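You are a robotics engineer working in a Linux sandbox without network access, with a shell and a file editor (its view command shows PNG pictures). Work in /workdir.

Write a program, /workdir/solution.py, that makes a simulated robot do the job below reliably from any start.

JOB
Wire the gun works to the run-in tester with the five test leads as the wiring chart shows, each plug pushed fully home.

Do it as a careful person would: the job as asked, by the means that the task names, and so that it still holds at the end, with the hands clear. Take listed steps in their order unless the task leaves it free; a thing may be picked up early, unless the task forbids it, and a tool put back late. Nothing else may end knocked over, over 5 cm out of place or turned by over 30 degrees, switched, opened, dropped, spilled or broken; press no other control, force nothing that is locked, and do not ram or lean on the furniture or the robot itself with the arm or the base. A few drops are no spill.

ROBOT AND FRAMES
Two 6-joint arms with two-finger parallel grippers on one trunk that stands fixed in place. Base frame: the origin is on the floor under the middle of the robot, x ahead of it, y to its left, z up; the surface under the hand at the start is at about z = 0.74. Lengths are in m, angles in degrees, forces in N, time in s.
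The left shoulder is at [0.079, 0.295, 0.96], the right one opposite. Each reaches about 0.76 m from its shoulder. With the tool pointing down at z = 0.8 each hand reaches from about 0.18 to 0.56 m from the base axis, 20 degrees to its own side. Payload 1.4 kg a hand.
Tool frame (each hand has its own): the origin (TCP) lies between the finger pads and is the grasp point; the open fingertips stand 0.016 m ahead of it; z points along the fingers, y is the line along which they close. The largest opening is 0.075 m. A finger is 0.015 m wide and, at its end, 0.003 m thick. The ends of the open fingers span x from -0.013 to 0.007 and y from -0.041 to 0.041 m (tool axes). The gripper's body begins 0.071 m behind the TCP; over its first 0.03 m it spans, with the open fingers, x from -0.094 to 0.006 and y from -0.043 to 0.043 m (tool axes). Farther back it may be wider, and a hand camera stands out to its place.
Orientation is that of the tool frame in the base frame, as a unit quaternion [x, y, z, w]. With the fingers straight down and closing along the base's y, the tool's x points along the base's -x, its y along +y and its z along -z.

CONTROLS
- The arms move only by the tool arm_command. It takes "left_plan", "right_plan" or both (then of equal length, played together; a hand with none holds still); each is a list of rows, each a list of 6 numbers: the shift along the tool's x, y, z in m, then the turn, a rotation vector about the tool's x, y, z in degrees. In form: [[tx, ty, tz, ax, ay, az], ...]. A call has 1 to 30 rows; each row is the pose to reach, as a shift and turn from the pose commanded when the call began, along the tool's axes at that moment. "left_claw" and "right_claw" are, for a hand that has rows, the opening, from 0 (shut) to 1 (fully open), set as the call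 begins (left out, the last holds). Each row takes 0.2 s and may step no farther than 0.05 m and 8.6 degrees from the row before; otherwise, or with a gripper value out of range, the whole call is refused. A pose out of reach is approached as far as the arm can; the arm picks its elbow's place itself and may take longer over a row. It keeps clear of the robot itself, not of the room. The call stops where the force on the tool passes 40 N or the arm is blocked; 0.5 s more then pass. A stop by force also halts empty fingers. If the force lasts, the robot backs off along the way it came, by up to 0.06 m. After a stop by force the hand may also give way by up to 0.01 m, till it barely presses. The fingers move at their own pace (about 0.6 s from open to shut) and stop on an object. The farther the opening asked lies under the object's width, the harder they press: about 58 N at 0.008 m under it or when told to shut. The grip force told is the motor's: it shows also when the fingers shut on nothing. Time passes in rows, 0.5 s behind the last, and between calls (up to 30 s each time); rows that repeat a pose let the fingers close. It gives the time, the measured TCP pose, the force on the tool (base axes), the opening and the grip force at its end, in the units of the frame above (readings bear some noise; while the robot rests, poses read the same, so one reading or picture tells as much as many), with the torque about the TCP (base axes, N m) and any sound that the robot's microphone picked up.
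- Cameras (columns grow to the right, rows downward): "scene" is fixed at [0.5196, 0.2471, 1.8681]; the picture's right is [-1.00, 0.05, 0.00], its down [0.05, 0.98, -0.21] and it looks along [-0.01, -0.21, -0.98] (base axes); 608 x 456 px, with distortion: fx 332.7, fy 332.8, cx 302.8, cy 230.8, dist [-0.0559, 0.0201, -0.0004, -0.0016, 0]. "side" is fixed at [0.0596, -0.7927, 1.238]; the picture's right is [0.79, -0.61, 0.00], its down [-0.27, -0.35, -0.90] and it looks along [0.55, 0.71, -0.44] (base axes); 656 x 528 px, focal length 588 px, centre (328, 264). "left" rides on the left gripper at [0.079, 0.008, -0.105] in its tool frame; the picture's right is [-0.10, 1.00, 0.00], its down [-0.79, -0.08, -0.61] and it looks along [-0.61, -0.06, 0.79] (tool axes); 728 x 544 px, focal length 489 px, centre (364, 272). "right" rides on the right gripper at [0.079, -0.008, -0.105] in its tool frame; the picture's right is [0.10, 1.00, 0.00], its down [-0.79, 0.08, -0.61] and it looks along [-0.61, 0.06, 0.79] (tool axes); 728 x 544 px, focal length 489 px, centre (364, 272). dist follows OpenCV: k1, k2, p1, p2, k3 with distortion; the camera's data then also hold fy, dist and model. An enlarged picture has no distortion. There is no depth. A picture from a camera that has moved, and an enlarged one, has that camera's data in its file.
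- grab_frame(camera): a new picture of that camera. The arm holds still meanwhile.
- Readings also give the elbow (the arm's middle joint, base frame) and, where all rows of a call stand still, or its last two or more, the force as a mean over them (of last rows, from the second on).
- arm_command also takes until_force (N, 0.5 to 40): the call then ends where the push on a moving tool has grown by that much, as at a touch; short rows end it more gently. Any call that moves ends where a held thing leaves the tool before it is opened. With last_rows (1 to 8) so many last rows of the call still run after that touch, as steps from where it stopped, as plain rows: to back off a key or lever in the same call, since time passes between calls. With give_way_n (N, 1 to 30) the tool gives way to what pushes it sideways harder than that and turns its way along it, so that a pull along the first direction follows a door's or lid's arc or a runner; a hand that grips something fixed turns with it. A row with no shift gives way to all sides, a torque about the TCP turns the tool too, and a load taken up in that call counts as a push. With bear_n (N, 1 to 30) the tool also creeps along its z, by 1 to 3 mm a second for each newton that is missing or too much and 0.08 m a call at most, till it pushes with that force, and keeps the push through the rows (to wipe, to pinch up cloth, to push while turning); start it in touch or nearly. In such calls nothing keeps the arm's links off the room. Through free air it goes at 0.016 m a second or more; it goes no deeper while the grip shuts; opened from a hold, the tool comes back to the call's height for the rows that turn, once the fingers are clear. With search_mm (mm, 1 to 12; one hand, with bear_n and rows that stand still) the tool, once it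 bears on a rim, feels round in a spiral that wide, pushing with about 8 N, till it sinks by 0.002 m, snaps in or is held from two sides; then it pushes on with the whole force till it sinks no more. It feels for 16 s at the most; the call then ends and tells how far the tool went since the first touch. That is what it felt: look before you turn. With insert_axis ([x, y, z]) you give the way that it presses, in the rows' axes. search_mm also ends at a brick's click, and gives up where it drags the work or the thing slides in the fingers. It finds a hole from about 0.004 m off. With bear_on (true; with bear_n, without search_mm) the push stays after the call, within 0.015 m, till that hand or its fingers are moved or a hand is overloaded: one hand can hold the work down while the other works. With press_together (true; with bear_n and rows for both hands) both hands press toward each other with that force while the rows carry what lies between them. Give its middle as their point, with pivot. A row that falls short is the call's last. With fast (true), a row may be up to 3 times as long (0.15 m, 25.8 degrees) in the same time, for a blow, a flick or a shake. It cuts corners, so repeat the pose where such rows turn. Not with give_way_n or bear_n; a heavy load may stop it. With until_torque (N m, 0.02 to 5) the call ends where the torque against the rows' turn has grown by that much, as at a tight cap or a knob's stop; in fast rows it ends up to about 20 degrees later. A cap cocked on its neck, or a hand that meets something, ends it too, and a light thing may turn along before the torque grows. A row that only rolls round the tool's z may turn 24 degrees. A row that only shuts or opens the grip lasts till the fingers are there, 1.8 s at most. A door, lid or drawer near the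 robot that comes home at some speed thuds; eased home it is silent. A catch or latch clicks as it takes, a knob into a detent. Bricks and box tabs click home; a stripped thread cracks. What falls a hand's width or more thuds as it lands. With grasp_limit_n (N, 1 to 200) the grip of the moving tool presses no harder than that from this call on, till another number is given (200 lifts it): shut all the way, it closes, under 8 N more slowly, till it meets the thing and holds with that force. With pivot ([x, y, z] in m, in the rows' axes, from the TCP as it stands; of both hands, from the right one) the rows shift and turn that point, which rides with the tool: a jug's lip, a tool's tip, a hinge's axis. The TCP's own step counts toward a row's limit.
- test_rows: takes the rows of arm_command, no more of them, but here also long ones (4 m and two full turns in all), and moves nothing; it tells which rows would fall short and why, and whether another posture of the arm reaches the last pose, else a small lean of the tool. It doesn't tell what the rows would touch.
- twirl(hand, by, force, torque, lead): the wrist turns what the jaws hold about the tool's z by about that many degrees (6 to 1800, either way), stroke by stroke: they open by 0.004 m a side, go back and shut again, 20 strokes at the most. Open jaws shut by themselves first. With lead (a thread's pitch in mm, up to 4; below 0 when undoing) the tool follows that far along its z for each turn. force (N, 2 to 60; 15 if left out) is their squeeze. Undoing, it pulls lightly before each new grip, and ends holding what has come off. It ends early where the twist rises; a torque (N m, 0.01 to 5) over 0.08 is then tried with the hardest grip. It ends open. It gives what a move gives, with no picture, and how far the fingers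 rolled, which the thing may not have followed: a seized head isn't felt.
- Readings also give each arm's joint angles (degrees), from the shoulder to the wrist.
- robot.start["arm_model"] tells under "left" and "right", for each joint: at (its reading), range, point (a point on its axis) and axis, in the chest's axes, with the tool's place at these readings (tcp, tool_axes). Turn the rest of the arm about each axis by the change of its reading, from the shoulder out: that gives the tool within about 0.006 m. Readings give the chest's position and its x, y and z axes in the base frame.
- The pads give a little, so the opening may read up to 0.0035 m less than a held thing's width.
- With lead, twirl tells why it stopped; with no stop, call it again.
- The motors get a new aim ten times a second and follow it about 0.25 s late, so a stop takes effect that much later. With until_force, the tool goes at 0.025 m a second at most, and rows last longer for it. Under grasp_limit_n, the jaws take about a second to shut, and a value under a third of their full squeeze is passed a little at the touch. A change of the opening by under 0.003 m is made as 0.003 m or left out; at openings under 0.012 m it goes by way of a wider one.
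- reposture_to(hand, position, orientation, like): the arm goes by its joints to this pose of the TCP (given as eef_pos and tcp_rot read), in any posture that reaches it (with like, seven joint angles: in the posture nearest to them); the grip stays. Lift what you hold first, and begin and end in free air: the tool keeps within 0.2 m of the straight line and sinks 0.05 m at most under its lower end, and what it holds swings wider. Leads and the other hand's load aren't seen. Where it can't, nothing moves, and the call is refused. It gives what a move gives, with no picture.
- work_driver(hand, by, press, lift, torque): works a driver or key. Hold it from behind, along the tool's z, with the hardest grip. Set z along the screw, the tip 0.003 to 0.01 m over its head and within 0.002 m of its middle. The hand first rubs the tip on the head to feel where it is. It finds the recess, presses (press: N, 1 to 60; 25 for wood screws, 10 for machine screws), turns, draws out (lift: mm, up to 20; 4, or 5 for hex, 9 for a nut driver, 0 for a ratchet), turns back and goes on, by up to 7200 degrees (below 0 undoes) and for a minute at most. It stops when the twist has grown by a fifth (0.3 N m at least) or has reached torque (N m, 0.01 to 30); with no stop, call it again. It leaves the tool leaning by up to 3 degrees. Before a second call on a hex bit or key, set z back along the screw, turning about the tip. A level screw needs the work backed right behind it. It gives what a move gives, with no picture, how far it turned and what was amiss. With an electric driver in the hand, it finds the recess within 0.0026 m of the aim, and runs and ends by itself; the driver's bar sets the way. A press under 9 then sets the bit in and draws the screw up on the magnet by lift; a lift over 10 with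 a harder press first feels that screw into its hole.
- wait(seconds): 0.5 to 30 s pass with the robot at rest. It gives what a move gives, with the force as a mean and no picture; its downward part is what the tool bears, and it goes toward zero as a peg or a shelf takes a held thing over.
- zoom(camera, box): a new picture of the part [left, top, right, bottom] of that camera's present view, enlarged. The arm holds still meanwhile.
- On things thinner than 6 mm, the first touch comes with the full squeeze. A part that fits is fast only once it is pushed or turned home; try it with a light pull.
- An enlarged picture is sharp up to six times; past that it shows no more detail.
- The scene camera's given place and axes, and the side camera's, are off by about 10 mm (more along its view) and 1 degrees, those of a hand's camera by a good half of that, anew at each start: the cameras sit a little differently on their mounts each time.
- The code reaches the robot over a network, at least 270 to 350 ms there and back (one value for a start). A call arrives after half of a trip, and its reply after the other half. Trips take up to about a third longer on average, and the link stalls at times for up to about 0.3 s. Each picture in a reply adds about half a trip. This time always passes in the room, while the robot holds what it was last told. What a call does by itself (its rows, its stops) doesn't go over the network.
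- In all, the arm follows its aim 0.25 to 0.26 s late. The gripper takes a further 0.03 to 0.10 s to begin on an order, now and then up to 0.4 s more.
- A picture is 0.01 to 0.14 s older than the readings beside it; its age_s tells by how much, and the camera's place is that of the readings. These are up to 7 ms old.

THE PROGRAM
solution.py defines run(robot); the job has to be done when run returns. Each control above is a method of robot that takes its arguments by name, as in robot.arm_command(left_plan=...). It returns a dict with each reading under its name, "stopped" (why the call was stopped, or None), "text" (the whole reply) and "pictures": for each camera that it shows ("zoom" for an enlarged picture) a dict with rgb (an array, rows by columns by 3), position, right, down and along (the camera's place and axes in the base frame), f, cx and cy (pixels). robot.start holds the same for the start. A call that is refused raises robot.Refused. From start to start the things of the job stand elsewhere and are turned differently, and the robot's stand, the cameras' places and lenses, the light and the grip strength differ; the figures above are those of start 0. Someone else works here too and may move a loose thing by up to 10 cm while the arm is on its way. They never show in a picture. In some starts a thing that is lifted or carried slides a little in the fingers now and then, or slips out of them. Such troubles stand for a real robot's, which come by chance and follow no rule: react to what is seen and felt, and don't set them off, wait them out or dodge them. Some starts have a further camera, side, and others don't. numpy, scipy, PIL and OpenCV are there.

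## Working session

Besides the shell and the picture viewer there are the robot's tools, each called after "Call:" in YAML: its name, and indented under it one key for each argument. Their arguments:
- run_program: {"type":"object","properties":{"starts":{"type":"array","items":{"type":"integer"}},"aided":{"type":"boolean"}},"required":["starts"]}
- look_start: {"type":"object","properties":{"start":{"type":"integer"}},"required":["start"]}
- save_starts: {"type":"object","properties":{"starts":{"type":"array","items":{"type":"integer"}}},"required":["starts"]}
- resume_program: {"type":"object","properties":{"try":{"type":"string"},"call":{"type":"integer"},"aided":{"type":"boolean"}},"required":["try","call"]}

Start 0 reads:
time_s: 0.0
left_eef_pos: [0.3325, 0.2164, 0.9847]
left_tcp_rot: [-0.001, 1.0, 0.002, 0.004]
left_wrist_force: [0.6, 0.6, 0.4]
left_torque: [0.01, -0.01, 0.0]
left_finger_gap: 0.075
left_grip_force: 0.0
left_joint angles: [14.9, 11.7, 0.0, 90.5, 77.4, 90.3, 15.0]
left_elbow: [0.1309, 0.281, 1.218]
right_eef_pos: [0.2669, -0.062, 0.9847]
right_tcp_rot: [-0.001, 1.0, 0.001, 0.003]
right_wrist_force: [-0.4, -0.8, 1.1]
right_torque: [0.02, -0.03, -0.01]
right_finger_gap: 0.075
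right_grip_force: 0.0
right_joint angles: [43.6, 16.0, 0.0, 85.2, 78.5, 90.2, 43.5]
right_elbow: [0.127, -0.2361, 1.2141]
chest position: [-0.0, 0.0, 0.9601]
chest axes: [[1.0, -0.0002, 0.0], [0.0002, 1.0, 0.0], [0.0, 0.0, 1.0]]
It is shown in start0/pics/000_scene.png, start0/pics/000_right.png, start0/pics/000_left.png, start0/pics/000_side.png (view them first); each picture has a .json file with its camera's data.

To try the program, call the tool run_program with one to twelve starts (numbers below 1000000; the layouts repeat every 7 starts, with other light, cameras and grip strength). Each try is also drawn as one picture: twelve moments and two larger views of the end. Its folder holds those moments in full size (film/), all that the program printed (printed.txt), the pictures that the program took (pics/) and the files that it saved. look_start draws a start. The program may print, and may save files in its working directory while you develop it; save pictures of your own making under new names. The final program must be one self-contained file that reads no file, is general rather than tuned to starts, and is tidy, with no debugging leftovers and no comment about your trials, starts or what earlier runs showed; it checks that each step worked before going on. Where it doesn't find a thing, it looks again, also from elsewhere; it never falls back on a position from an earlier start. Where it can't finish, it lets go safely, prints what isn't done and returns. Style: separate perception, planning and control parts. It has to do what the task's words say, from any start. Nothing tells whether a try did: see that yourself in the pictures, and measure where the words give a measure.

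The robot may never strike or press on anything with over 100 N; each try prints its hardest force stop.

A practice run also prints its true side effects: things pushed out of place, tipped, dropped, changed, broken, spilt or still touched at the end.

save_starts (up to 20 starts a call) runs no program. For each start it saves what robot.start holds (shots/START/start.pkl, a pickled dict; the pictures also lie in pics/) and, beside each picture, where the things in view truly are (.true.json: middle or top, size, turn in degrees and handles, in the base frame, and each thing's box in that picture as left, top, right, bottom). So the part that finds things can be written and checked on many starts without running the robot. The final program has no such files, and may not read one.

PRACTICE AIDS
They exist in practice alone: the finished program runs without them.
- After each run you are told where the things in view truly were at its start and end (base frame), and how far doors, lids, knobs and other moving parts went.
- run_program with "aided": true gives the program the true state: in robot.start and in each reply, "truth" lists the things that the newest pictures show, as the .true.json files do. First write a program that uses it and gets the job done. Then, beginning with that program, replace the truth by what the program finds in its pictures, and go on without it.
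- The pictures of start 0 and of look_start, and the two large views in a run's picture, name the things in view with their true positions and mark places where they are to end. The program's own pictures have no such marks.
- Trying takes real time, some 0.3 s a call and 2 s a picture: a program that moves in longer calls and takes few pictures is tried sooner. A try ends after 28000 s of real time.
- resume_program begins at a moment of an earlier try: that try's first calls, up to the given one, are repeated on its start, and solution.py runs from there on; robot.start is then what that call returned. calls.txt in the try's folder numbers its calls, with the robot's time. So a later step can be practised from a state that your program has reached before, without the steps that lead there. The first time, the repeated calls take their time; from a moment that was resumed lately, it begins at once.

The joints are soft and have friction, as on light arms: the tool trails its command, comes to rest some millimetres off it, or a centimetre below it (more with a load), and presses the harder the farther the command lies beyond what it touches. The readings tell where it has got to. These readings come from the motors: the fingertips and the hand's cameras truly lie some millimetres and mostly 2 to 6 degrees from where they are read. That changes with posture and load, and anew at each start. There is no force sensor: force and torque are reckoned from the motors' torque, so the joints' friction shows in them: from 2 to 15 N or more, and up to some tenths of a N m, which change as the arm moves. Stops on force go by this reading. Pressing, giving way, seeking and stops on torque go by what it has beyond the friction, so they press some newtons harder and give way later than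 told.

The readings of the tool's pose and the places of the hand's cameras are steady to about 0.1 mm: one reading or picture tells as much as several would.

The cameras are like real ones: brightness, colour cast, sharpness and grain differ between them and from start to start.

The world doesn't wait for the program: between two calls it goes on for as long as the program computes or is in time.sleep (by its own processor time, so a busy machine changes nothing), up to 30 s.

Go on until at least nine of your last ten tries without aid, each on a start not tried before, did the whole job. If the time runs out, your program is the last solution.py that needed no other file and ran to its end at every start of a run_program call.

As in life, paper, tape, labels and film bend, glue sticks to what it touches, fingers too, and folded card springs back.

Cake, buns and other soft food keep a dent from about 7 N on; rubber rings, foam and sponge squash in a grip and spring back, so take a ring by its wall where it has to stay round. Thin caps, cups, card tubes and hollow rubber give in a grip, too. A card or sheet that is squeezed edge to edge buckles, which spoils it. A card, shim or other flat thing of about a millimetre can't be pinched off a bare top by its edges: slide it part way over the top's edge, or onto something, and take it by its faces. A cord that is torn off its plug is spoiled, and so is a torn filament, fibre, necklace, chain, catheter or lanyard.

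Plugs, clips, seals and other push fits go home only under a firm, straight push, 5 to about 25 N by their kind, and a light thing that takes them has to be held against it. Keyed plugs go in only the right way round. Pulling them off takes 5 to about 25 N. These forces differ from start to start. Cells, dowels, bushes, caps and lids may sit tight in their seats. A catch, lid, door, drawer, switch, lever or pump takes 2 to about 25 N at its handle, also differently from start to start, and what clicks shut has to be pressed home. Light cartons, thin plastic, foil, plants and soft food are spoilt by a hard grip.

```bash
cd /workdir; ls -laR . | head -60; for f in start0/pics/*.json; do echo $f; cat $f; echo; done; nproc; free -g; python3 -c "import cv2, numpy, scipy; print(cv2.__version__, numpy.__version__, scipy.__version__)"; pip list 2>/dev/null
```

```text
.:
total 16
drwxr-xr-x  4 agent agent 4096 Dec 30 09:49 .
drwxr-xr-x 22 root  root  4096 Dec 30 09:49 ..
drwxr-xr-x  2 agent agent 4096 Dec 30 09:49 pics
drwxr-xr-x  3 agent agent 4096 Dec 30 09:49 start0

./pics:
total 8
drwxr-xr-x 2 agent agent 4096 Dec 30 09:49 .
drwxr-xr-x 4 agent agent 4096 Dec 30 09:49 ..

./start0:
total 12
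drwxr-xr-x 3 agent agent 4096 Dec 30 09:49 .
drwxr-xr-x 4 agent agent 4096 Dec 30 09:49 ..
drwxr-xr-x 2 agent agent 4096 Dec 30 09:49 pics

./start0/pics:
total 1804
drwxr-xr-x 2 agent agent   4096 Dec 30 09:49 .
drwxr-xr-x 3 agent agent   4096 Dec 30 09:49 ..
-rw-r--r-- 1 agent agent    199 Jan  1  1970 000_left.json
-rw-r--r-- 1 agent agent 542884 Jan  1  1970 000_left.png
-rw-r--r-- 1 agent agent    195 Jan  1  1970 000_right.json
-rw-r--r-- 1 agent agent 389922 Jan  1  1970 000_right.png
-rw-r--r-- 1 agent agent    278 Jan  1  1970 000_scene.json
-rw-r--r-- 1 agent agent 338654 Jan  1  1970 000_scene.png
-rw-r--r-- 1 agent agent    197 Jan  1  1970 000_side.json
-rw-r--r-- 1 agent agent 541972 Jan  1  1970 000_side.png
start0/pics/000_left.json
{"position": [0.2526, 0.2236, 1.0886], "right": [0.0971, 0.9953, 0.0029], "down": [0.7827, -0.0781, 0.6175], "along": [0.6148, -0.0577, -0.7866], "f": 488.9, "cx": 364.0, "cy": 272.0, "age_s": 0.037}
start0/pics/000_right.json
{"position": [0.1872, -0.07, 1.0893], "right": [-0.0984, 0.9952, 0.0003], "down": [0.783, 0.0772, 0.6172], "along": [0.6142, 0.0609, -0.7868], "f": 488.9, "cx": 364.0, "cy": 272.0, "age_s": 0.05}
start0/pics/000_scene.json
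{"position": [0.5196, 0.2471, 1.8681], "right": [-0.9986, 0.0527, 0.0], "down": [0.0516, 0.9771, -0.2064], "along": [-0.0109, -0.2062, -0.9785], "f": 332.7, "cx": 302.8, "cy": 230.8, "fy": 332.8, "dist": [-0.0559, 0.0201, -0.0004, -0.0016, 0], "model": "radial", "age_s": 0.051}
start0/pics/000_side.json
{"position": [0.0596, -0.7927, 1.238], "right": [0.7932, -0.609, 0.0], "down": [-0.2707, -0.3527, -0.8957], "along": [0.5455, 0.7105, -0.4446], "f": 588.0, "cx": 328.0, "cy": 264.0, "age_s": 0.055}
2
               total        used        free      shared  buff/cache   available
Mem:               3           0           3           0           0           3
Swap:              0           0           0
4.12.0 2.3.5 1.16.1
```

View /workdir/start0/pics/000_scene.png

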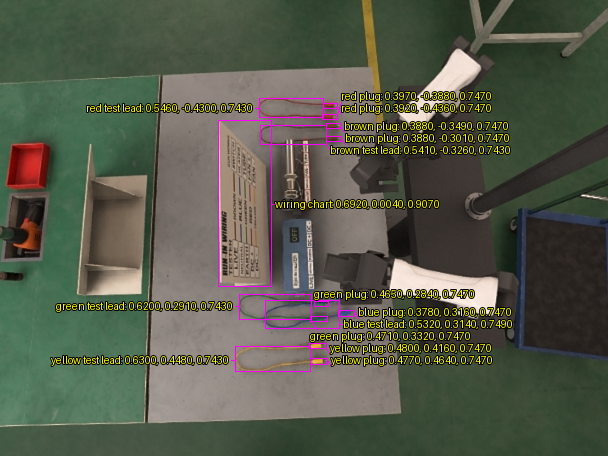

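View /workdir/start0/pics/000_right.png

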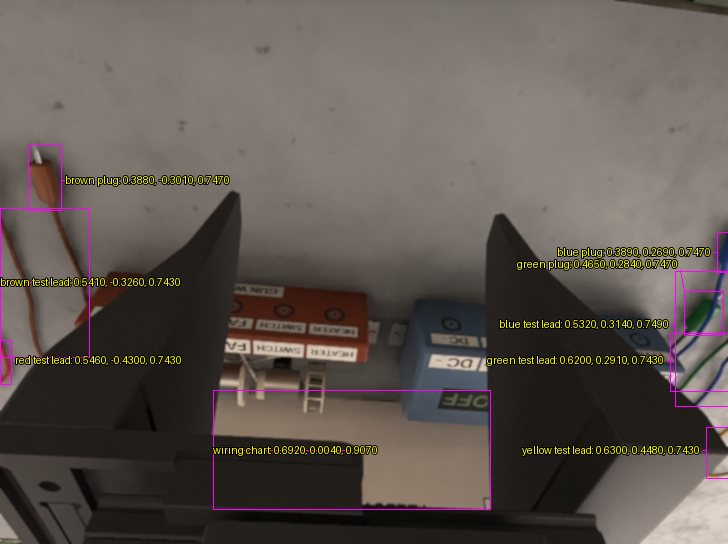

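View /workdir/start0/pics/000_left.png

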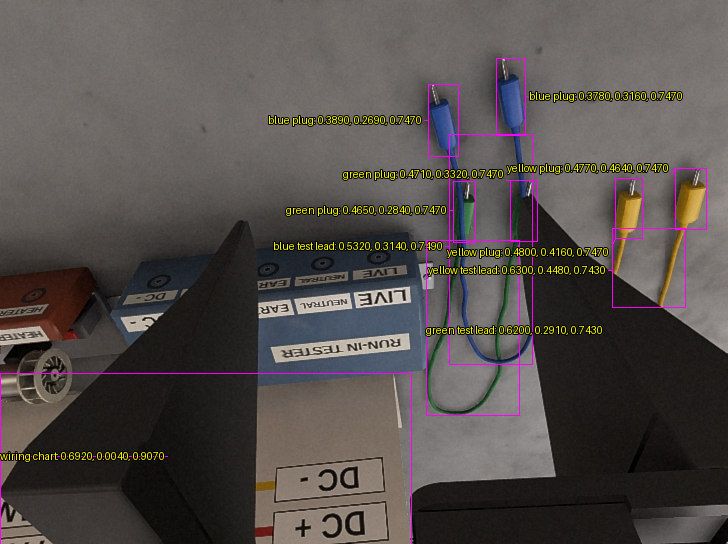

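View /workdir/start0/pics/000_side.png

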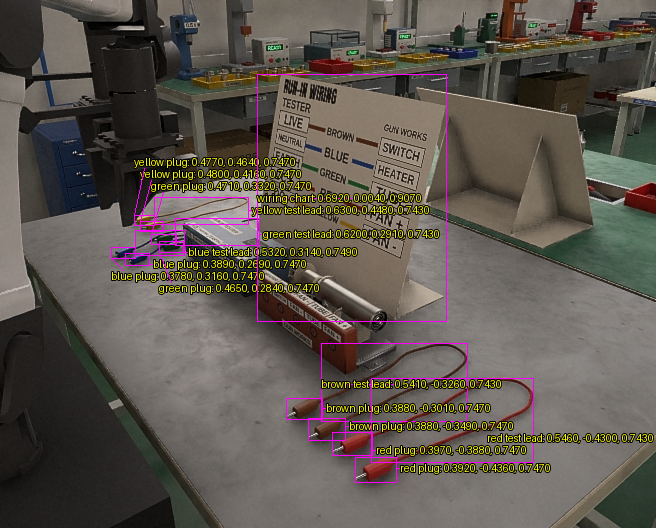

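Call:
save_starts:
  starts: [0,1,2,3,4,5,6,7,8,9,10,11,12,13,14,15,16,17,18,19]

```text
shots/0: start.pkl, pics/000_scene.true.json, pics/000_right.true.json, pics/000_left.true.json, pics/000_side.true.json
shots/1: start.pkl, pics/000_scene.true.json, pics/000_right.true.json, pics/000_left.true.json, pics/000_side.true.json
shots/2: start.pkl, pics/000_scene.true.json, pics/000_right.true.json, pics/000_left.true.json, pics/000_side.true.json
shots/3: start.pkl, pics/000_scene.true.json, pics/000_right.true.json, pics/000_left.true.json, pics/000_side.true.json
shots/4: start.pkl, pics/000_scene.true.json, pics/000_right.true.json, pics/000_left.true.json, pics/000_side.true.json
shots/5: start.pkl, pics/000_scene.true.json, pics/000_right.true.json, pics/000_left.true.json, pics/000_side.true.json
shots/6: start.pkl, pics/000_scene.true.json, pics/000_right.true.json, pics/000_left.true.json, pics/000_side.true.json
shots/7: start.pkl, pics/000_scene.true.json, pics/000_right.true.json, pics/000_left.true.json, pics/000_side.true.json
shots/8: start.pkl, pics/000_scene.true.json, pics/000_right.true.json, pics/000_left.true.json, pics/000_side.true.json
shots/9: start.pkl, pics/000_scene.true.json, pics/000_right.true.json, pics/000_left.true.json, pics/000_side.true.json
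shots/10: start.pkl, pics/000_scene.true.json, pics/000_right.true.json, pics/000_left.true.json, pics/000_side.true.json
shots/11: start.pkl, pics/000_scene.true.json, pics/000_right.true.json, pics/000_left.true.json, pics/000_side.true.json
shots/12: start.pkl, pics/000_scene.true.json, pics/000_right.true.json, pics/000_left.true.json, pics/000_side.true.json
shots/13: start.pkl, pics/000_scene.true.json, pics/000_right.true.json, pics/000_left.true.json, pics/000_side.true.json
shots/14: start.pkl, pics/000_scene.true.json, pics/000_right.true.json, pics/000_left.true.json, pics/000_side.true.json
shots/15: start.pkl, pics/000_scene.true.json, pics/000_right.true.json, pics/000_left.true.json, pics/000_side.true.json
shots/16: start.pkl, pics/000_scene.true.json, pics/000_right.true.json, pics/000_left.true.json, pics/000_side.true.json
shots/17: start.pkl, pics/000_scene.true.json, pics/000_right.true.json, pics/000_left.true.json, pics/000_side.true.json
shots/18: start.pkl, pics/000_scene.true.json, pics/000_right.true.json, pics/000_left.true.json, pics/000_side.true.json
shots/19: start.pkl, pics/000_scene.true.json, pics/000_right.true.json, pics/000_left.true.json, pics/000_side.true.json
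```

```bash
cd /workdir; ls shots/0 shots/0/pics; cat shots/0/pics/000_scene.true.json; echo; python3 - <<'E'
import pickle
s=pickle.load(open('shots/0/start.pkl','rb'))
for k,v in s.items():
    if k=='pictures':
        for c,p in v.items(): print(c,{a:(b.shape if hasattr(b,'shape') else b) for a,b in p.items()})
    else: print(k,v)
E
```

```text
shots/0:
pics
start.pkl

shots/0/pics:
000_left.json
000_left.png
000_left.true.json
000_right.json
000_right.png
000_right.true.json
000_scene.json
000_scene.png
000_scene.true.json
000_side.json
000_side.png
000_side.true.json
{"time_s": 0.0, "things": [{"name": "brown test lead", "centre": [0.541, -0.326, 0.743], "corners": [[0.648, -0.31, 0.742], [0.413, -0.301, 0.747], [0.413, -0.349, 0.747], [0.642, -0.352, 0.742]], "top_z": 0.747, "box": [260, 125, 326, 144]}, {"name": "brown plug", "centre": [0.388, -0.349, 0.747], "size": [0.014, 0.014, 0.054], "yaw": 36.0, "tilt": 90, "foot_top_z": [0.74, 0.754], "box": [326, 123, 340, 128]}, {"name": "brown plug", "centre": [0.388, -0.301, 0.747], "size": [0.014, 0.014, 0.054], "yaw": 40.0, "tilt": 90, "foot_top_z": [0.74, 0.754], "box": [326, 136, 341, 141]}, {"name": "blue test lead", "centre": [0.532, 0.314, 0.749], "corners": [[0.641, 0.306, 0.745], [0.639, 0.343, 0.745], [0.402, 0.321, 0.747], [0.413, 0.274, 0.747]], "top_z": 0.759, "box": [265, 300, 339, 328]}, {"name": "blue plug", "centre": [0.389, 0.269, 0.747], "size": [0.014, 0.014, 0.054], "yaw": 49.0, "tilt": 90, "foot_top_z": [0.74, 0.754]}, {"name": "blue plug", "centre": [0.378, 0.316, 0.747], "size": [0.014, 0.014, 0.054], "yaw": 11.0, "tilt": 90, "foot_top_z": [0.74, 0.754], "box": [338, 310, 354, 316]}, {"name": "green test lead", "centre": [0.62, 0.291, 0.743], "corners": [[0.728, 0.296, 0.742], [0.496, 0.329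, 0.747], [0.49, 0.282, 0.747], [0.718, 0.255, 0.742]], "top_z": 0.747, "box": [239, 294, 311, 319]}, {"name": "green plug", "centre": [0.465, 0.284, 0.747], "size": [0.014, 0.014, 0.054], "yaw": 59.0, "tilt": 90, "foot_top_z": [0.74, 0.754], "box": [314, 301, 328, 306]}, {"name": "green plug", "centre": [0.471, 0.332, 0.747], "size": [0.014, 0.014, 0.054], "yaw": 52.0, "tilt": 90, "foot_top_z": [0.74, 0.754], "box": [310, 316, 327, 321]}, {"name": "red test lead", "centre": [0.546, -0.43, 0.743], "corners": [[0.652, -0.423, 0.742], [0.422, -0.391, 0.747], [0.417, -0.439, 0.747], [0.65, -0.458, 0.742]], "top_z": 0.747, "box": [259, 98, 323, 117]}, {"name": "red plug", "centre": [0.392, -0.436, 0.747], "size": [0.014, 0.014, 0.054], "yaw": -27.0, "tilt": 90, "foot_top_z": [0.74, 0.754], "box": [323, 103, 337, 108]}, {"name": "red plug", "centre": [0.397, -0.388, 0.747], "size": [0.014, 0.014, 0.054], "yaw": -69.0, "tilt": 90, "foot_top_z": [0.74, 0.754], "box": [322, 114, 337, 119]}, {"name": "yellow test lead", "centre": [0.63, 0.448, 0.743], "corners": [[0.737, 0.433, 0.742], [0.733, 0.474, 0.742], [0.502, 0.465, 0.747], [0.505, 0.417, 0.747]], "top_z": 0.747, "box": [235, 346, 310, 371]}, {"name": "yellow plug", "centre": [0.48, 0.416, 0.747], "size": [0.014, 0.014, 0.054], "yaw": 3.0, "tilt": 90, "foot_top_z": [0.74, 0.754], "box": [309, 343, 326, 348]}, {"name": "yellow plug", "centre": [0.477, 0.464, 0.747], "size": [0.014, 0.014, 0.054], "yaw": -59.0, "tilt": 90, "foot_top_z": [0.74, 0.754], "box": [310, 358, 327, 364]}, {"name": "wiring chart", "centre": [0.692, 0.004, 0.907], "size": [0.42, 0.12, 0.335], "yaw": -89.0, "tilt": 0, "foot_top_z": [0.74, 1.075], "box": [218, 120, 271, 286]}]}
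stopped None
text time_s: 0.0
left_eef_pos: [0.3325, 0.2164, 0.9847]
left_tcp_rot: [-0.001, 1.0, 0.002, 0.004]
left_wrist_force: [0.6, 0.6, 0.4]
left_torque: [0.01, -0.01, 0.0]
left_finger_gap: 0.075
left_grip_force: 0.0
left_joint angles: [14.9, 11.7, 0.0, 90.5, 77.4, 90.3, 15.0]
left_elbow: [0.1309, 0.281, 1.218]
right_eef_pos: [0.2669, -0.062, 0.9847]
right_tcp_rot: [-0.001, 1.0, 0.001, 0.003]
right_wrist_force: [-0.4, -0.8, 1.1]
right_torque: [0.02, -0.03, -0.01]
right_finger_gap: 0.075
right_grip_force: 0.0
right_joint angles: [43.6, 16.0, 0.0, 85.2, 78.5, 90.2, 43.5]
right_elbow: [0.127, -0.2361, 1.2141]
chest position: [-0.0, 0.0, 0.9601]
chest axes: [[1.0, -0.0002, 0.0], [0.0002, 1.0, 0.0], [0.0, 0.0, 1.0]]
time_s 0.0
left_eef_pos [0.3325, 0.2164, 0.9847]
left_tcp_rot [-0.001, 1.0, 0.002, 0.004]
left_wrist_force [0.6, 0.6, 0.4]
left_torque [0.01, -0.01, 0.0]
left_finger_gap 0.075
left_grip_force 0.0
left_joint angles [14.9, 11.7, 0.0, 90.5, 77.4, 90.3, 15.0]
left_elbow [0.1309, 0.281, 1.218]
right_eef_pos [0.2669, -0.062, 0.9847]
right_tcp_rot [-0.001, 1.0, 0.001, 0.003]
right_wrist_force [-0.4, -0.8, 1.1]
right_torque [0.02, -0.03, -0.01]
right_finger_gap 0.075
right_grip_force 0.0
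right_joint angles [43.6, 16.0, 0.0, 85.2, 78.5, 90.2, 43.5]
right_elbow [0.127, -0.2361, 1.2141]
chest position [-0.0, 0.0, 0.9601]
chest axes [[1.0, -0.0002, 0.0], [0.0002, 1.0, 0.0], [0.0, 0.0, 1.0]]
scene {'position': (3,), 'right': (3,), 'down': (3,), 'along': (3,), 'f': 332.7, 'cx': 302.8, 'cy': 230.8, 'fy': 332.8, 'dist': (5,), 'model': 'radial', 'age_s': 0.051, 'rgb': (456, 608, 3)}
right {'position': (3,), 'right': (3,), 'down': (3,), 'along': (3,), 'f': 488.9, 'cx': 364.0, 'cy': 272.0, 'age_s': 0.05, 'rgb': (544, 728, 3)}
left {'position': (3,), 'right': (3,), 'down': (3,), 'along': (3,), 'f': 488.9, 'cx': 364.0, 'cy': 272.0, 'age_s': 0.037, 'rgb': (544, 728, 3)}
side {'position': (3,), 'right': (3,), 'down': (3,), 'along': (3,), 'f': 588.0, 'cx': 328.0, 'cy': 264.0, 'age_s': 0.055, 'rgb': (528, 656, 3)}
arm_model {'left': {'at': [14.93, 11.75, 0.01, 90.49, 77.43, 90.26, 14.99], 'range': [[-148.0, 173.0], [-88.0, 118.0], [0.0, 0.0], [2.0, 175.0], [-88.0, 88.0], [2.0, 178.0], [-118.0, 118.0]], 'point': [[0.06, 0.3, -0.0409], [0.0793, 0.2948, 0.0], [0.0793, 0.2948, 0.0], [0.1313, 0.281, 0.2585], [0.3749, 0.216, 0.2652], [0.4135, 0.2058, 0.1914], [0.3756, 0.216, 0.1559]], 'axis': [[0.0, 0.0, -1.0], [0.2576, 0.9662, 0.0], [0.0, 0.0, 0.0], [0.2576, 0.9662, 0.0], [0.2576, 0.9662, 0.0], [0.9662, -0.2576, 0.0058], [-0.0068, -0.0028, 1.0]], 'slides': [False, False, False, False, False, False, False], 'tcp': [0.3324, 0.2164, 0.0246], 'tool_axes': [[-1.0, -0.0011, -0.0068], [-0.0011, 1.0, 0.0028], [0.0068, 0.0028, -1.0]]}, 'right': {'at': [43.58, 15.97, 0.0, 85.19, 78.51, 90.19, 43.48], 'range': [[-148.0, 173.0], [-88.0, 118.0], [0.0, 0.0], [2.0, 175.0], [-88.0, 88.0], [2.0, 178.0], [-118.0, 118.0]], 'point': [[0.06, -0.3, -0.0409], [0.0745, -0.2862, 0.0], [0.0745, -0.2862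, 0.0], [0.1271, -0.2361, 0.2538], [0.3096, -0.0624, 0.2653], [0.3385, -0.0349, 0.1915], [0.3102, -0.0621, 0.156]], 'axis': [[0.0, 0.0, 1.0], [-0.6894, 0.7244, 0.0], [0.0, 0.0, 0.0], [-0.6894, 0.7244, 0.0], [-0.6894, 0.7244, 0.0], [-0.7244, -0.6894, -0.0058], [0.0064, 0.0017, -1.0]], 'slides': [False, False, False, False, False, False, False], 'tcp': [0.267, -0.0619, 0.0247], 'tool_axes': [[-1.0, -0.0018, -0.0065], [-0.0018, 1.0, 0.0017], [0.0064, 0.0017, -1.0]]}}
```

```bash
cd /workdir; mkdir -p tmp; python3 - <<'E'
import pickle, cv2, numpy as np
ims=[]
for i in range(8):
    s=pickle.load(open(f'shots/{i}/start.pkl','rb'))
    print(i, s['left_eef_pos'], s['right_eef_pos'], s['chest position'], s['chest axes'], s['pictures']['scene']['position'], s['pictures']['scene']['rgb'].shape, s['pictures']['left']['rgb'].shape,s['pictures']['left']['f'])
    im=s['pictures']['scene']['rgb'][:,:,::-1]
    ims.append(cv2.resize(im,(608,456)))
cv2.imwrite('tmp/a.png',np.vstack([np.hstack(ims[0:3]),np.hstack(ims[3:6]),np.hstack(ims[6:8]+[ims[0]*0])]))
E
```

```text
0 [0.3325, 0.2164, 0.9847] [0.2669, -0.062, 0.9847] [-0.0, 0.0, 0.9601] [[1.0, -0.0002, 0.0], [0.0002, 1.0, 0.0], [0.0, 0.0, 1.0]] [0.5196 0.2471 1.8681] (456, 608, 3) (544, 728, 3) 488.9
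1 [0.3161, 0.2376, 1.0143] [0.2826, -0.4328, 1.0068] [-0.0001, 0.0003, 0.9599] [[1.0, -0.0002, 0.0], [0.0002, 1.0, 0.0], [0.0, 0.0, 1.0]] [ 0.3603 -0.813   1.5482] (456, 608, 3) (544, 728, 3) 488.9
2 [0.3321, 0.213, 0.9852] [0.2688, -0.0579, 0.9849] [0.0002, -0.0001, 0.9601] [[1.0, -0.0002, 0.0], [0.0002, 1.0, 0.0], [0.0, 0.0, 1.0]] [ 0.6394 -0.3334  1.832 ] (456, 608, 3) (544, 728, 3) 488.9
3 [0.2959, 0.1579, 0.9851] [0.2645, -0.0722, 0.9851] [0.0003, 0.0001, 0.96] [[1.0, 0.0, 0.0], [0.0, 1.0, 0.0], [0.0, 0.0, 1.0]] [-0.0301 -0.8117  1.1993] (456, 608, 3) (544, 728, 3) 488.9
4 [0.338, 0.2051, 0.9849] [0.2823, -0.4303, 0.9838] [-0.0001, 0.0001, 0.96] [[1.0, -0.0002, 0.0], [0.0002, 1.0, 0.0], [0.0, 0.0, 1.0]] [ 0.3976 -0.5506  1.7514] (456, 608, 3) (544, 728, 3) 488.9
5 [0.2845, 0.182, 1.0172] [0.3175, -0.1075, 0.9849] [-0.0002, -0.0001, 0.9599] [[1.0, -0.0002, 0.0], [0.0002, 1.0, 0.0], [0.0, 0.0, 1.0]] [ 0.1794 -0.9256  1.0807] (456, 608, 3) (544, 728, 3) 488.9
6 [0.2894, 0.1705, 0.9853] [0.2633, -0.0721, 0.9853] [0.0, -0.0, 0.9599] [[1.0, -0.0002, 0.0], [0.0002, 1.0, 0.0], [0.0, 0.0, 1.0]] [ 0.4652 -0.0329  1.9084] (456, 608, 3) (544, 728, 3) 488.9
7 [0.3217, 0.2298, 0.9848] [0.2634, -0.0746, 0.9849] [0.0001, -0.0001, 0.9601] [[1.0, -0.0002, 0.0], [0.0002, 1.0, 0.0], [0.0, 0.0, 1.0]] [-0.018  -0.7982  1.0675] (456, 608, 3) (544, 728, 3) 488.9
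```

View /workdir/tmp/a.png

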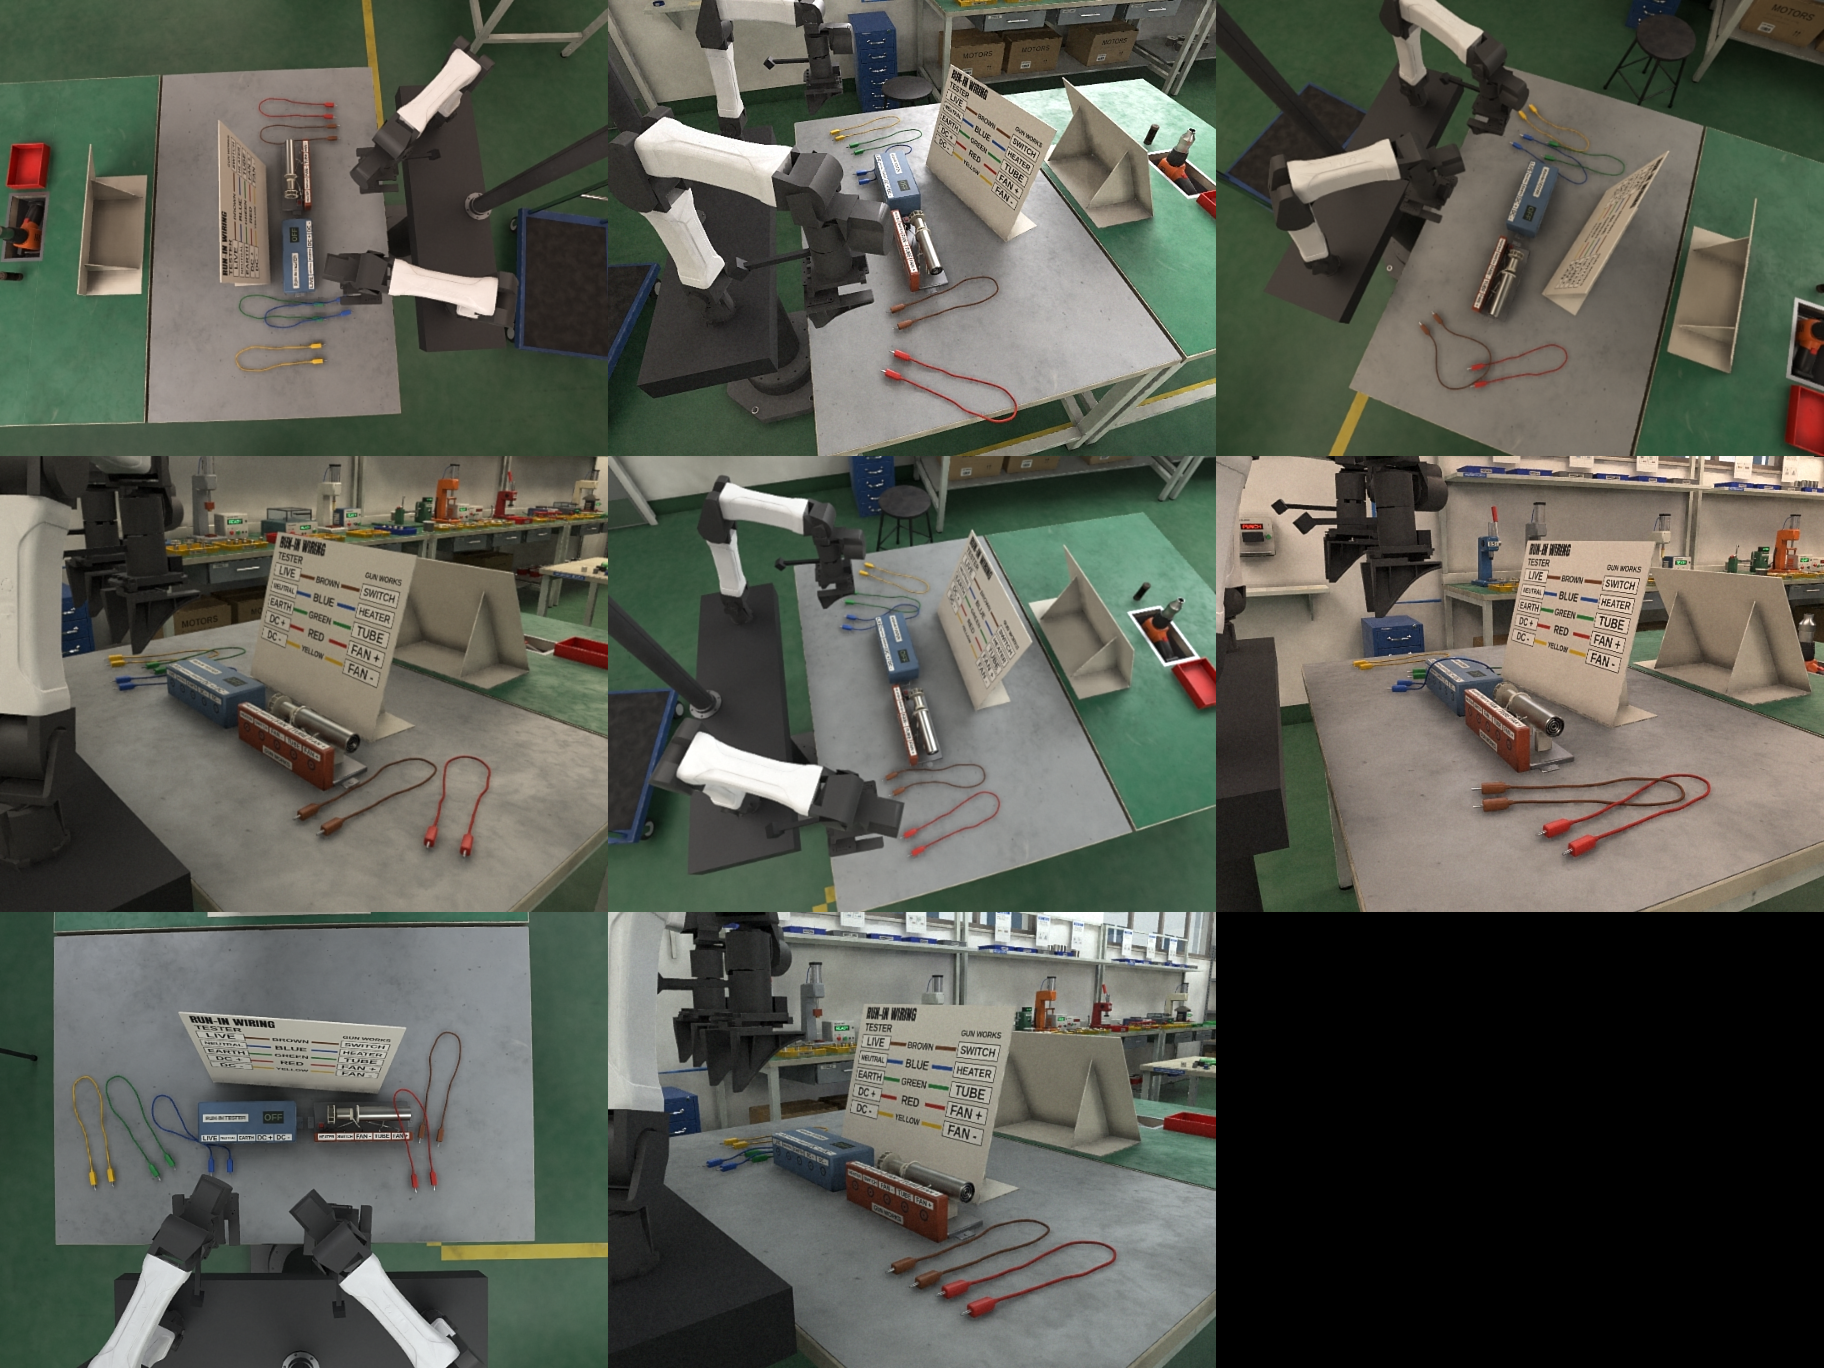

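```bash
cd /workdir; python3 - <<'E'
import pickle, cv2, numpy as np, json, glob
ims=[]
for i in range(8,20):
    s=pickle.load(open(f'shots/{i}/start.pkl','rb'))
    print(i, s['left_eef_pos'], s['right_eef_pos'], s['pictures']['scene']['position'], s['pictures']['scene']['rgb'].shape, s['pictures']['left']['rgb'].shape,s['pictures']['left']['f'], list(s['pictures']))
    im=s['pictures']['scene']['rgb'][:,:,::-1]
    ims.append(cv2.resize(im,(608,456)))
cv2.imwrite('tmp/a.png',np.vstack([np.hstack(ims[0:3]),np.hstack(ims[3:6]),np.hstack(ims[6:9]),np.hstack(ims[9:12])]))
for i in range(20):
    th={}
    for f in glob.glob(f'shots/{i}/pics/*.true.json'):
        for t in json.load(open(f))['things']:
            th[(t['name'],tuple(t['centre']))]=t
    print(i, [(k[0][:3],k[1]) for k,t in sorted(th.items()) if 'plug' in k[0]], [(k[1],t['yaw']) for k,t in th.items() if 'chart' in k[0]], set(k[0] for k in th if 'plug' not in k[0] and 'lead' not in k[0] and 'chart' not in k[0]))
E
```

```text
8 [0.3266, 0.2242, 0.9852] [0.2819, -0.4317, 0.9827] [0.5666 0.1694 1.9415] (456, 608, 3) (544, 728, 3) 488.9 ['scene', 'right', 'left', 'side']
9 [0.2347, 0.4914, 1.0274] [0.2822, -0.4331, 0.9844] [0.4752 0.153  1.9081] (456, 608, 3) (544, 728, 3) 488.9 ['scene', 'right', 'left', 'side']
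10 [0.2982, 0.1498, 0.9853] [0.2799, -0.431, 0.982] [0.444  0.334  1.8826] (456, 608, 3) (544, 728, 3) 488.9 ['scene', 'right', 'left', 'side']
11 [0.326, 0.2237, 0.9853] [0.2824, -0.4303, 0.9836] [0.4272 0.4792 2.2181] (456, 608, 3) (544, 728, 3) 488.9 ['scene', 'right', 'left', 'side']
12 [0.2373, 0.493, 1.0148] [0.281, -0.4305, 1.0085] [ 0.2103 -0.9322  1.1022] (456, 608, 3) (544, 728, 3) 488.9 ['scene', 'right', 'left', 'side']
13 [0.3216, 0.2315, 0.9849] [0.2699, -0.0475, 0.9849] [ 0.0038 -0.7846  1.1449] (456, 608, 3) (544, 728, 3) 488.9 ['scene', 'right', 'left', 'side']
14 [0.2365, 0.4916, 0.9835] [0.3145, -0.112, 0.9851] [ 0.0519 -0.8326  1.1387] (456, 608, 3) (544, 728, 3) 488.9 ['scene', 'right', 'left', 'side']
15 [0.3404, 0.2041, 0.9851] [0.283, -0.4331, 0.983] [ 0.2372 -0.25    1.8888] (456, 608, 3) (544, 728, 3) 488.9 ['scene', 'right', 'left', 'side']
16 [0.317, 0.2374, 1.031] [0.2673, -0.0632, 0.9849] [ 0.4644 -0.2936  1.8553] (456, 608, 3) (544, 728, 3) 488.9 ['scene', 'right', 'left', 'side']
17 [0.2373, 0.4953, 1.0131] [0.264, -0.0738, 0.985] [-0.1252  0.8179  1.0839] (456, 608, 3) (544, 728, 3) 488.9 ['scene', 'right', 'left', 'side']
18 [0.236, 0.493, 0.9838] [0.2634, -0.0766, 0.985] [ 0.2478 -0.0326  1.9152] (456, 608, 3) (544, 728, 3) 488.9 ['scene', 'right', 'left', 'side']
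19 [0.3291, 0.2266, 0.9861] [0.2641, -0.0737, 0.9848] [ 0.237  -0.2484  1.8606] (456, 608, 3) (544, 728, 3) 488.9 ['scene', 'right', 'left', 'side']
0 [('blu', (0.378, 0.316, 0.747)), ('blu', (0.389, 0.269, 0.747)), ('bro', (0.388, -0.349, 0.747)), ('bro', (0.388, -0.301, 0.747)), ('gre', (0.465, 0.284, 0.747)), ('gre', (0.471, 0.332, 0.747)), ('red', (0.392, -0.436, 0.747)), ('red', (0.397, -0.388, 0.747)), ('yel', (0.477, 0.464, 0.747)), ('yel', (0.48, 0.416, 0.747))] [((0.692, 0.004, 0.907), -89.0)] set()
1 [('blu', (0.429, 0.234, 0.747)), ('blu', (0.43, 0.186, 0.747)), ('bro', (0.433, -0.315, 0.747)), ('bro', (0.441, -0.362, 0.747)), ('gre', (0.427, 0.403, 0.747)), ('gre', (0.438, 0.356, 0.747)), ('red', (0.389, -0.473, 0.747)), ('red', (0.417, -0.434, 0.747)), ('yel', (0.368, 0.51, 0.747)), ('yel', (0.381, 0.464, 0.747))] [] set()
2 [('blu', (0.406, 0.311, 0.747)), ('blu', (0.43, 0.356, 0.747)), ('bro', (0.361, -0.371, 0.747)), ('bro', (0.384, -0.329, 0.747)), ('gre', (0.524, 0.36, 0.747)), ('gre', (0.529, 0.302, 0.747)), ('red', (0.546, -0.419, 0.747)), ('red', (0.572, -0.459, 0.747)), ('yel', (0.381, 0.44, 0.747)), ('yel', (0.408, 0.48, 0.747))] [] set()
3 [('blu', (0.418, 0.323, 0.747)), ('blu', (0.43, 0.37, 0.747)), ('bro', (0.418, -0.305, 0.747)), ('bro', (0.42, -0.353, 0.747)), ('gre', (0.527, 0.371, 0.747)), ('gre', (0.528, 0.419, 0.747)), ('red', (0.51, -0.457, 0.747)), ('red', (0.532, -0.5, 0.747)), ('yel', (0.465, 0.484, 0.747)), ('yel', (0.478, 0.53, 0.747))] [] set()
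4 [('blu', (0.379, 0.269, 0.747)), ('blu', (0.401, 0.312, 0.747)), ('bro', (0.418, -0.29, 0.747)), ('bro', (0.429, -0.337, 0.747)), ('gre', (0.407, 0.385, 0.747)), ('gre', (0.425, 0.43, 0.747)), ('red', (0.433, -0.452, 0.747)), ('red', (0.442, -0.499, 0.747)), ('yel', (0.485, 0.521, 0.747)), ('yel', (0.513, 0.56, 0.747))] [] set()
5 [('blu', (0.413, 0.241, 0.747)), ('blu', (0.435, 0.284, 0.747)), ('bro', (0.406, -0.357, 0.747)), ('bro', (0.421, -0.313, 0.747)), ('gre', (0.484, 0.333, 0.747)), ('gre', (0.495, 0.38, 0.747)), ('red', (0.451, -0.443, 0.747)), ('red', (0.459, -0.489, 0.747)), ('yel', (0.368, 0.54, 0.747)), ('yel', (0.377, 0.493, 0.747))] [] set()
6 [('blu', (0.419, 0.177, 0.747)), ('blu', (0.42, 0.225, 0.747)), ('bro', (0.49, -0.355, 0.747)), ('bro', (0.5, -0.308, 0.747)), ('gre', (0.409, 0.37, 0.747)), ('gre', (0.435, 0.329, 0.747)), ('red', (0.375, -0.29, 0.747)), ('red', (0.381, -0.337, 0.747)), ('yel', (0.39, 0.531, 0.747)), ('yel', (0.398, 0.483, 0.747))] [((0.678, 0.004, 0.907), -95.0)] set()
7 [('blu', (0.378, 0.316, 0.747)), ('blu', (0.389, 0.269, 0.747)), ('bro', (0.388, -0.349, 0.747)), ('bro', (0.388, -0.301, 0.747)), ('gre', (0.465, 0.284, 0.747)), ('gre', (0.471, 0.332, 0.747)), ('red', (0.392, -0.436, 0.747)), ('red', (0.397, -0.388, 0.747)), ('yel', (0.477, 0.464, 0.747)), ('yel', (0.48, 0.416, 0.747))] [((0.692, 0.004, 0.907), -89.0)] set()
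8 [('blu', (0.429, 0.234, 0.747)), ('blu', (0.43, 0.186, 0.747)), ('bro', (0.433, -0.315, 0.747)), ('bro', (0.441, -0.362, 0.747)), ('gre', (0.427, 0.403, 0.747)), ('gre', (0.438, 0.356, 0.747)), ('red', (0.389, -0.473, 0.747)), ('red', (0.417, -0.434, 0.747)), ('yel', (0.368, 0.51, 0.747)), ('yel', (0.381, 0.464, 0.747))] [] set()
9 [('blu', (0.406, 0.311, 0.747)), ('blu', (0.43, 0.356, 0.747)), ('bro', (0.361, -0.371, 0.747)), ('bro', (0.384, -0.329, 0.747)), ('gre', (0.524, 0.36, 0.747)), ('gre', (0.529, 0.302, 0.747)), ('red', (0.546, -0.419, 0.747)), ('red', (0.572, -0.459, 0.747)), ('yel', (0.381, 0.44, 0.747)), ('yel', (0.408, 0.48, 0.747))] [] set()
10 [('blu', (0.418, 0.323, 0.747)), ('blu', (0.43, 0.37, 0.747)), ('bro', (0.418, -0.305, 0.747)), ('bro', (0.42, -0.353, 0.747)), ('gre', (0.527, 0.371, 0.747)), ('gre', (0.528, 0.419, 0.747)), ('red', (0.51, -0.457, 0.747)), ('red', (0.532, -0.5, 0.747)), ('yel', (0.465, 0.484, 0.747)), ('yel', (0.478, 0.53, 0.747))] [] set()
11 [('blu', (0.379, 0.269, 0.747)), ('blu', (0.401, 0.312, 0.747)), ('bro', (0.418, -0.29, 0.747)), ('bro', (0.429, -0.337, 0.747)), ('gre', (0.407, 0.385, 0.747)), ('gre', (0.425, 0.43, 0.747)), ('red', (0.433, -0.452, 0.747)), ('red', (0.442, -0.499, 0.747)), ('yel', (0.485, 0.521, 0.747)), ('yel', (0.513, 0.56, 0.747))] [] set()
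12 [('blu', (0.413, 0.241, 0.747)), ('blu', (0.435, 0.284, 0.747)), ('bro', (0.406, -0.357, 0.747)), ('bro', (0.422, -0.313, 0.747)), ('gre', (0.484, 0.333, 0.747)), ('gre', (0.495, 0.38, 0.747)), ('red', (0.451, -0.443, 0.747)), ('red', (0.459, -0.489, 0.747)), ('yel', (0.368, 0.54, 0.747)), ('yel', (0.377, 0.493, 0.747))] [] set()
13 [('blu', (0.419, 0.177, 0.747)), ('blu', (0.42, 0.225, 0.747)), ('bro', (0.49, -0.355, 0.747)), ('bro', (0.5, -0.308, 0.747)), ('gre', (0.409, 0.37, 0.747)), ('gre', (0.435, 0.329, 0.747)), ('red', (0.375, -0.29, 0.747)), ('red', (0.381, -0.337, 0.747)), ('yel', (0.39, 0.531, 0.747)), ('yel', (0.398, 0.483, 0.747))] [((0.678, 0.004, 0.907), -95.0)] set()
14 [('blu', (0.378, 0.316, 0.747)), ('blu', (0.389, 0.269, 0.747)), ('bro', (0.388, -0.349, 0.747)), ('bro', (0.388, -0.301, 0.747)), ('gre', (0.465, 0.284, 0.747)), ('gre', (0.471, 0.332, 0.747)), ('red', (0.392, -0.435, 0.747)), ('red', (0.398, -0.388, 0.747)), ('yel', (0.477, 0.464, 0.747)), ('yel', (0.48, 0.416, 0.747))] [((0.692, 0.004, 0.907), -89.0)] set()
15 [('blu', (0.429, 0.234, 0.747)), ('blu', (0.43, 0.186, 0.747)), ('bro', (0.433, -0.315, 0.747)), ('bro', (0.441, -0.362, 0.747)), ('gre', (0.427, 0.403, 0.747)), ('gre', (0.438, 0.356, 0.747)), ('red', (0.389, -0.472, 0.747)), ('red', (0.417, -0.434, 0.747)), ('yel', (0.368, 0.51, 0.747)), ('yel', (0.381, 0.464, 0.747))] [] set()
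16 [('blu', (0.406, 0.311, 0.747)), ('blu', (0.43, 0.356, 0.747)), ('bro', (0.361, -0.371, 0.747)), ('bro', (0.384, -0.329, 0.747)), ('gre', (0.524, 0.361, 0.747)), ('gre', (0.529, 0.302, 0.747)), ('red', (0.547, -0.419, 0.747)), ('red', (0.572, -0.459, 0.747)), ('yel', (0.381, 0.441, 0.747)), ('yel', (0.408, 0.48, 0.747))] [] set()
17 [('blu', (0.418, 0.323, 0.747)), ('blu', (0.43, 0.37, 0.747)), ('bro', (0.418, -0.305, 0.747)), ('bro', (0.42, -0.353, 0.747)), ('gre', (0.527, 0.371, 0.747)), ('gre', (0.528, 0.419, 0.747)), ('red', (0.51, -0.457, 0.747)), ('red', (0.532, -0.5, 0.747)), ('yel', (0.465, 0.484, 0.747)), ('yel', (0.478, 0.53, 0.747))] [] set()
18 [('blu', (0.379, 0.269, 0.747)), ('blu', (0.401, 0.312, 0.747)), ('bro', (0.418, -0.29, 0.747)), ('bro', (0.429, -0.337, 0.747)), ('gre', (0.407, 0.385, 0.747)), ('gre', (0.425, 0.43, 0.747)), ('red', (0.433, -0.452, 0.747)), ('red', (0.442, -0.499, 0.747)), ('yel', (0.485, 0.521, 0.747)), ('yel', (0.513, 0.56, 0.747))] [] set()
19 [('blu', (0.413, 0.241, 0.747)), ('blu', (0.435, 0.284, 0.747)), ('bro', (0.406, -0.357, 0.747)), ('bro', (0.421, -0.313, 0.747)), ('gre', (0.484, 0.333, 0.747)), ('gre', (0.495, 0.38, 0.747)), ('red', (0.451, -0.443, 0.747)), ('red', (0.459, -0.489, 0.747)), ('yel', (0.368, 0.54, 0.747)), ('yel', (0.377, 0.493, 0.747))] [] set()
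```

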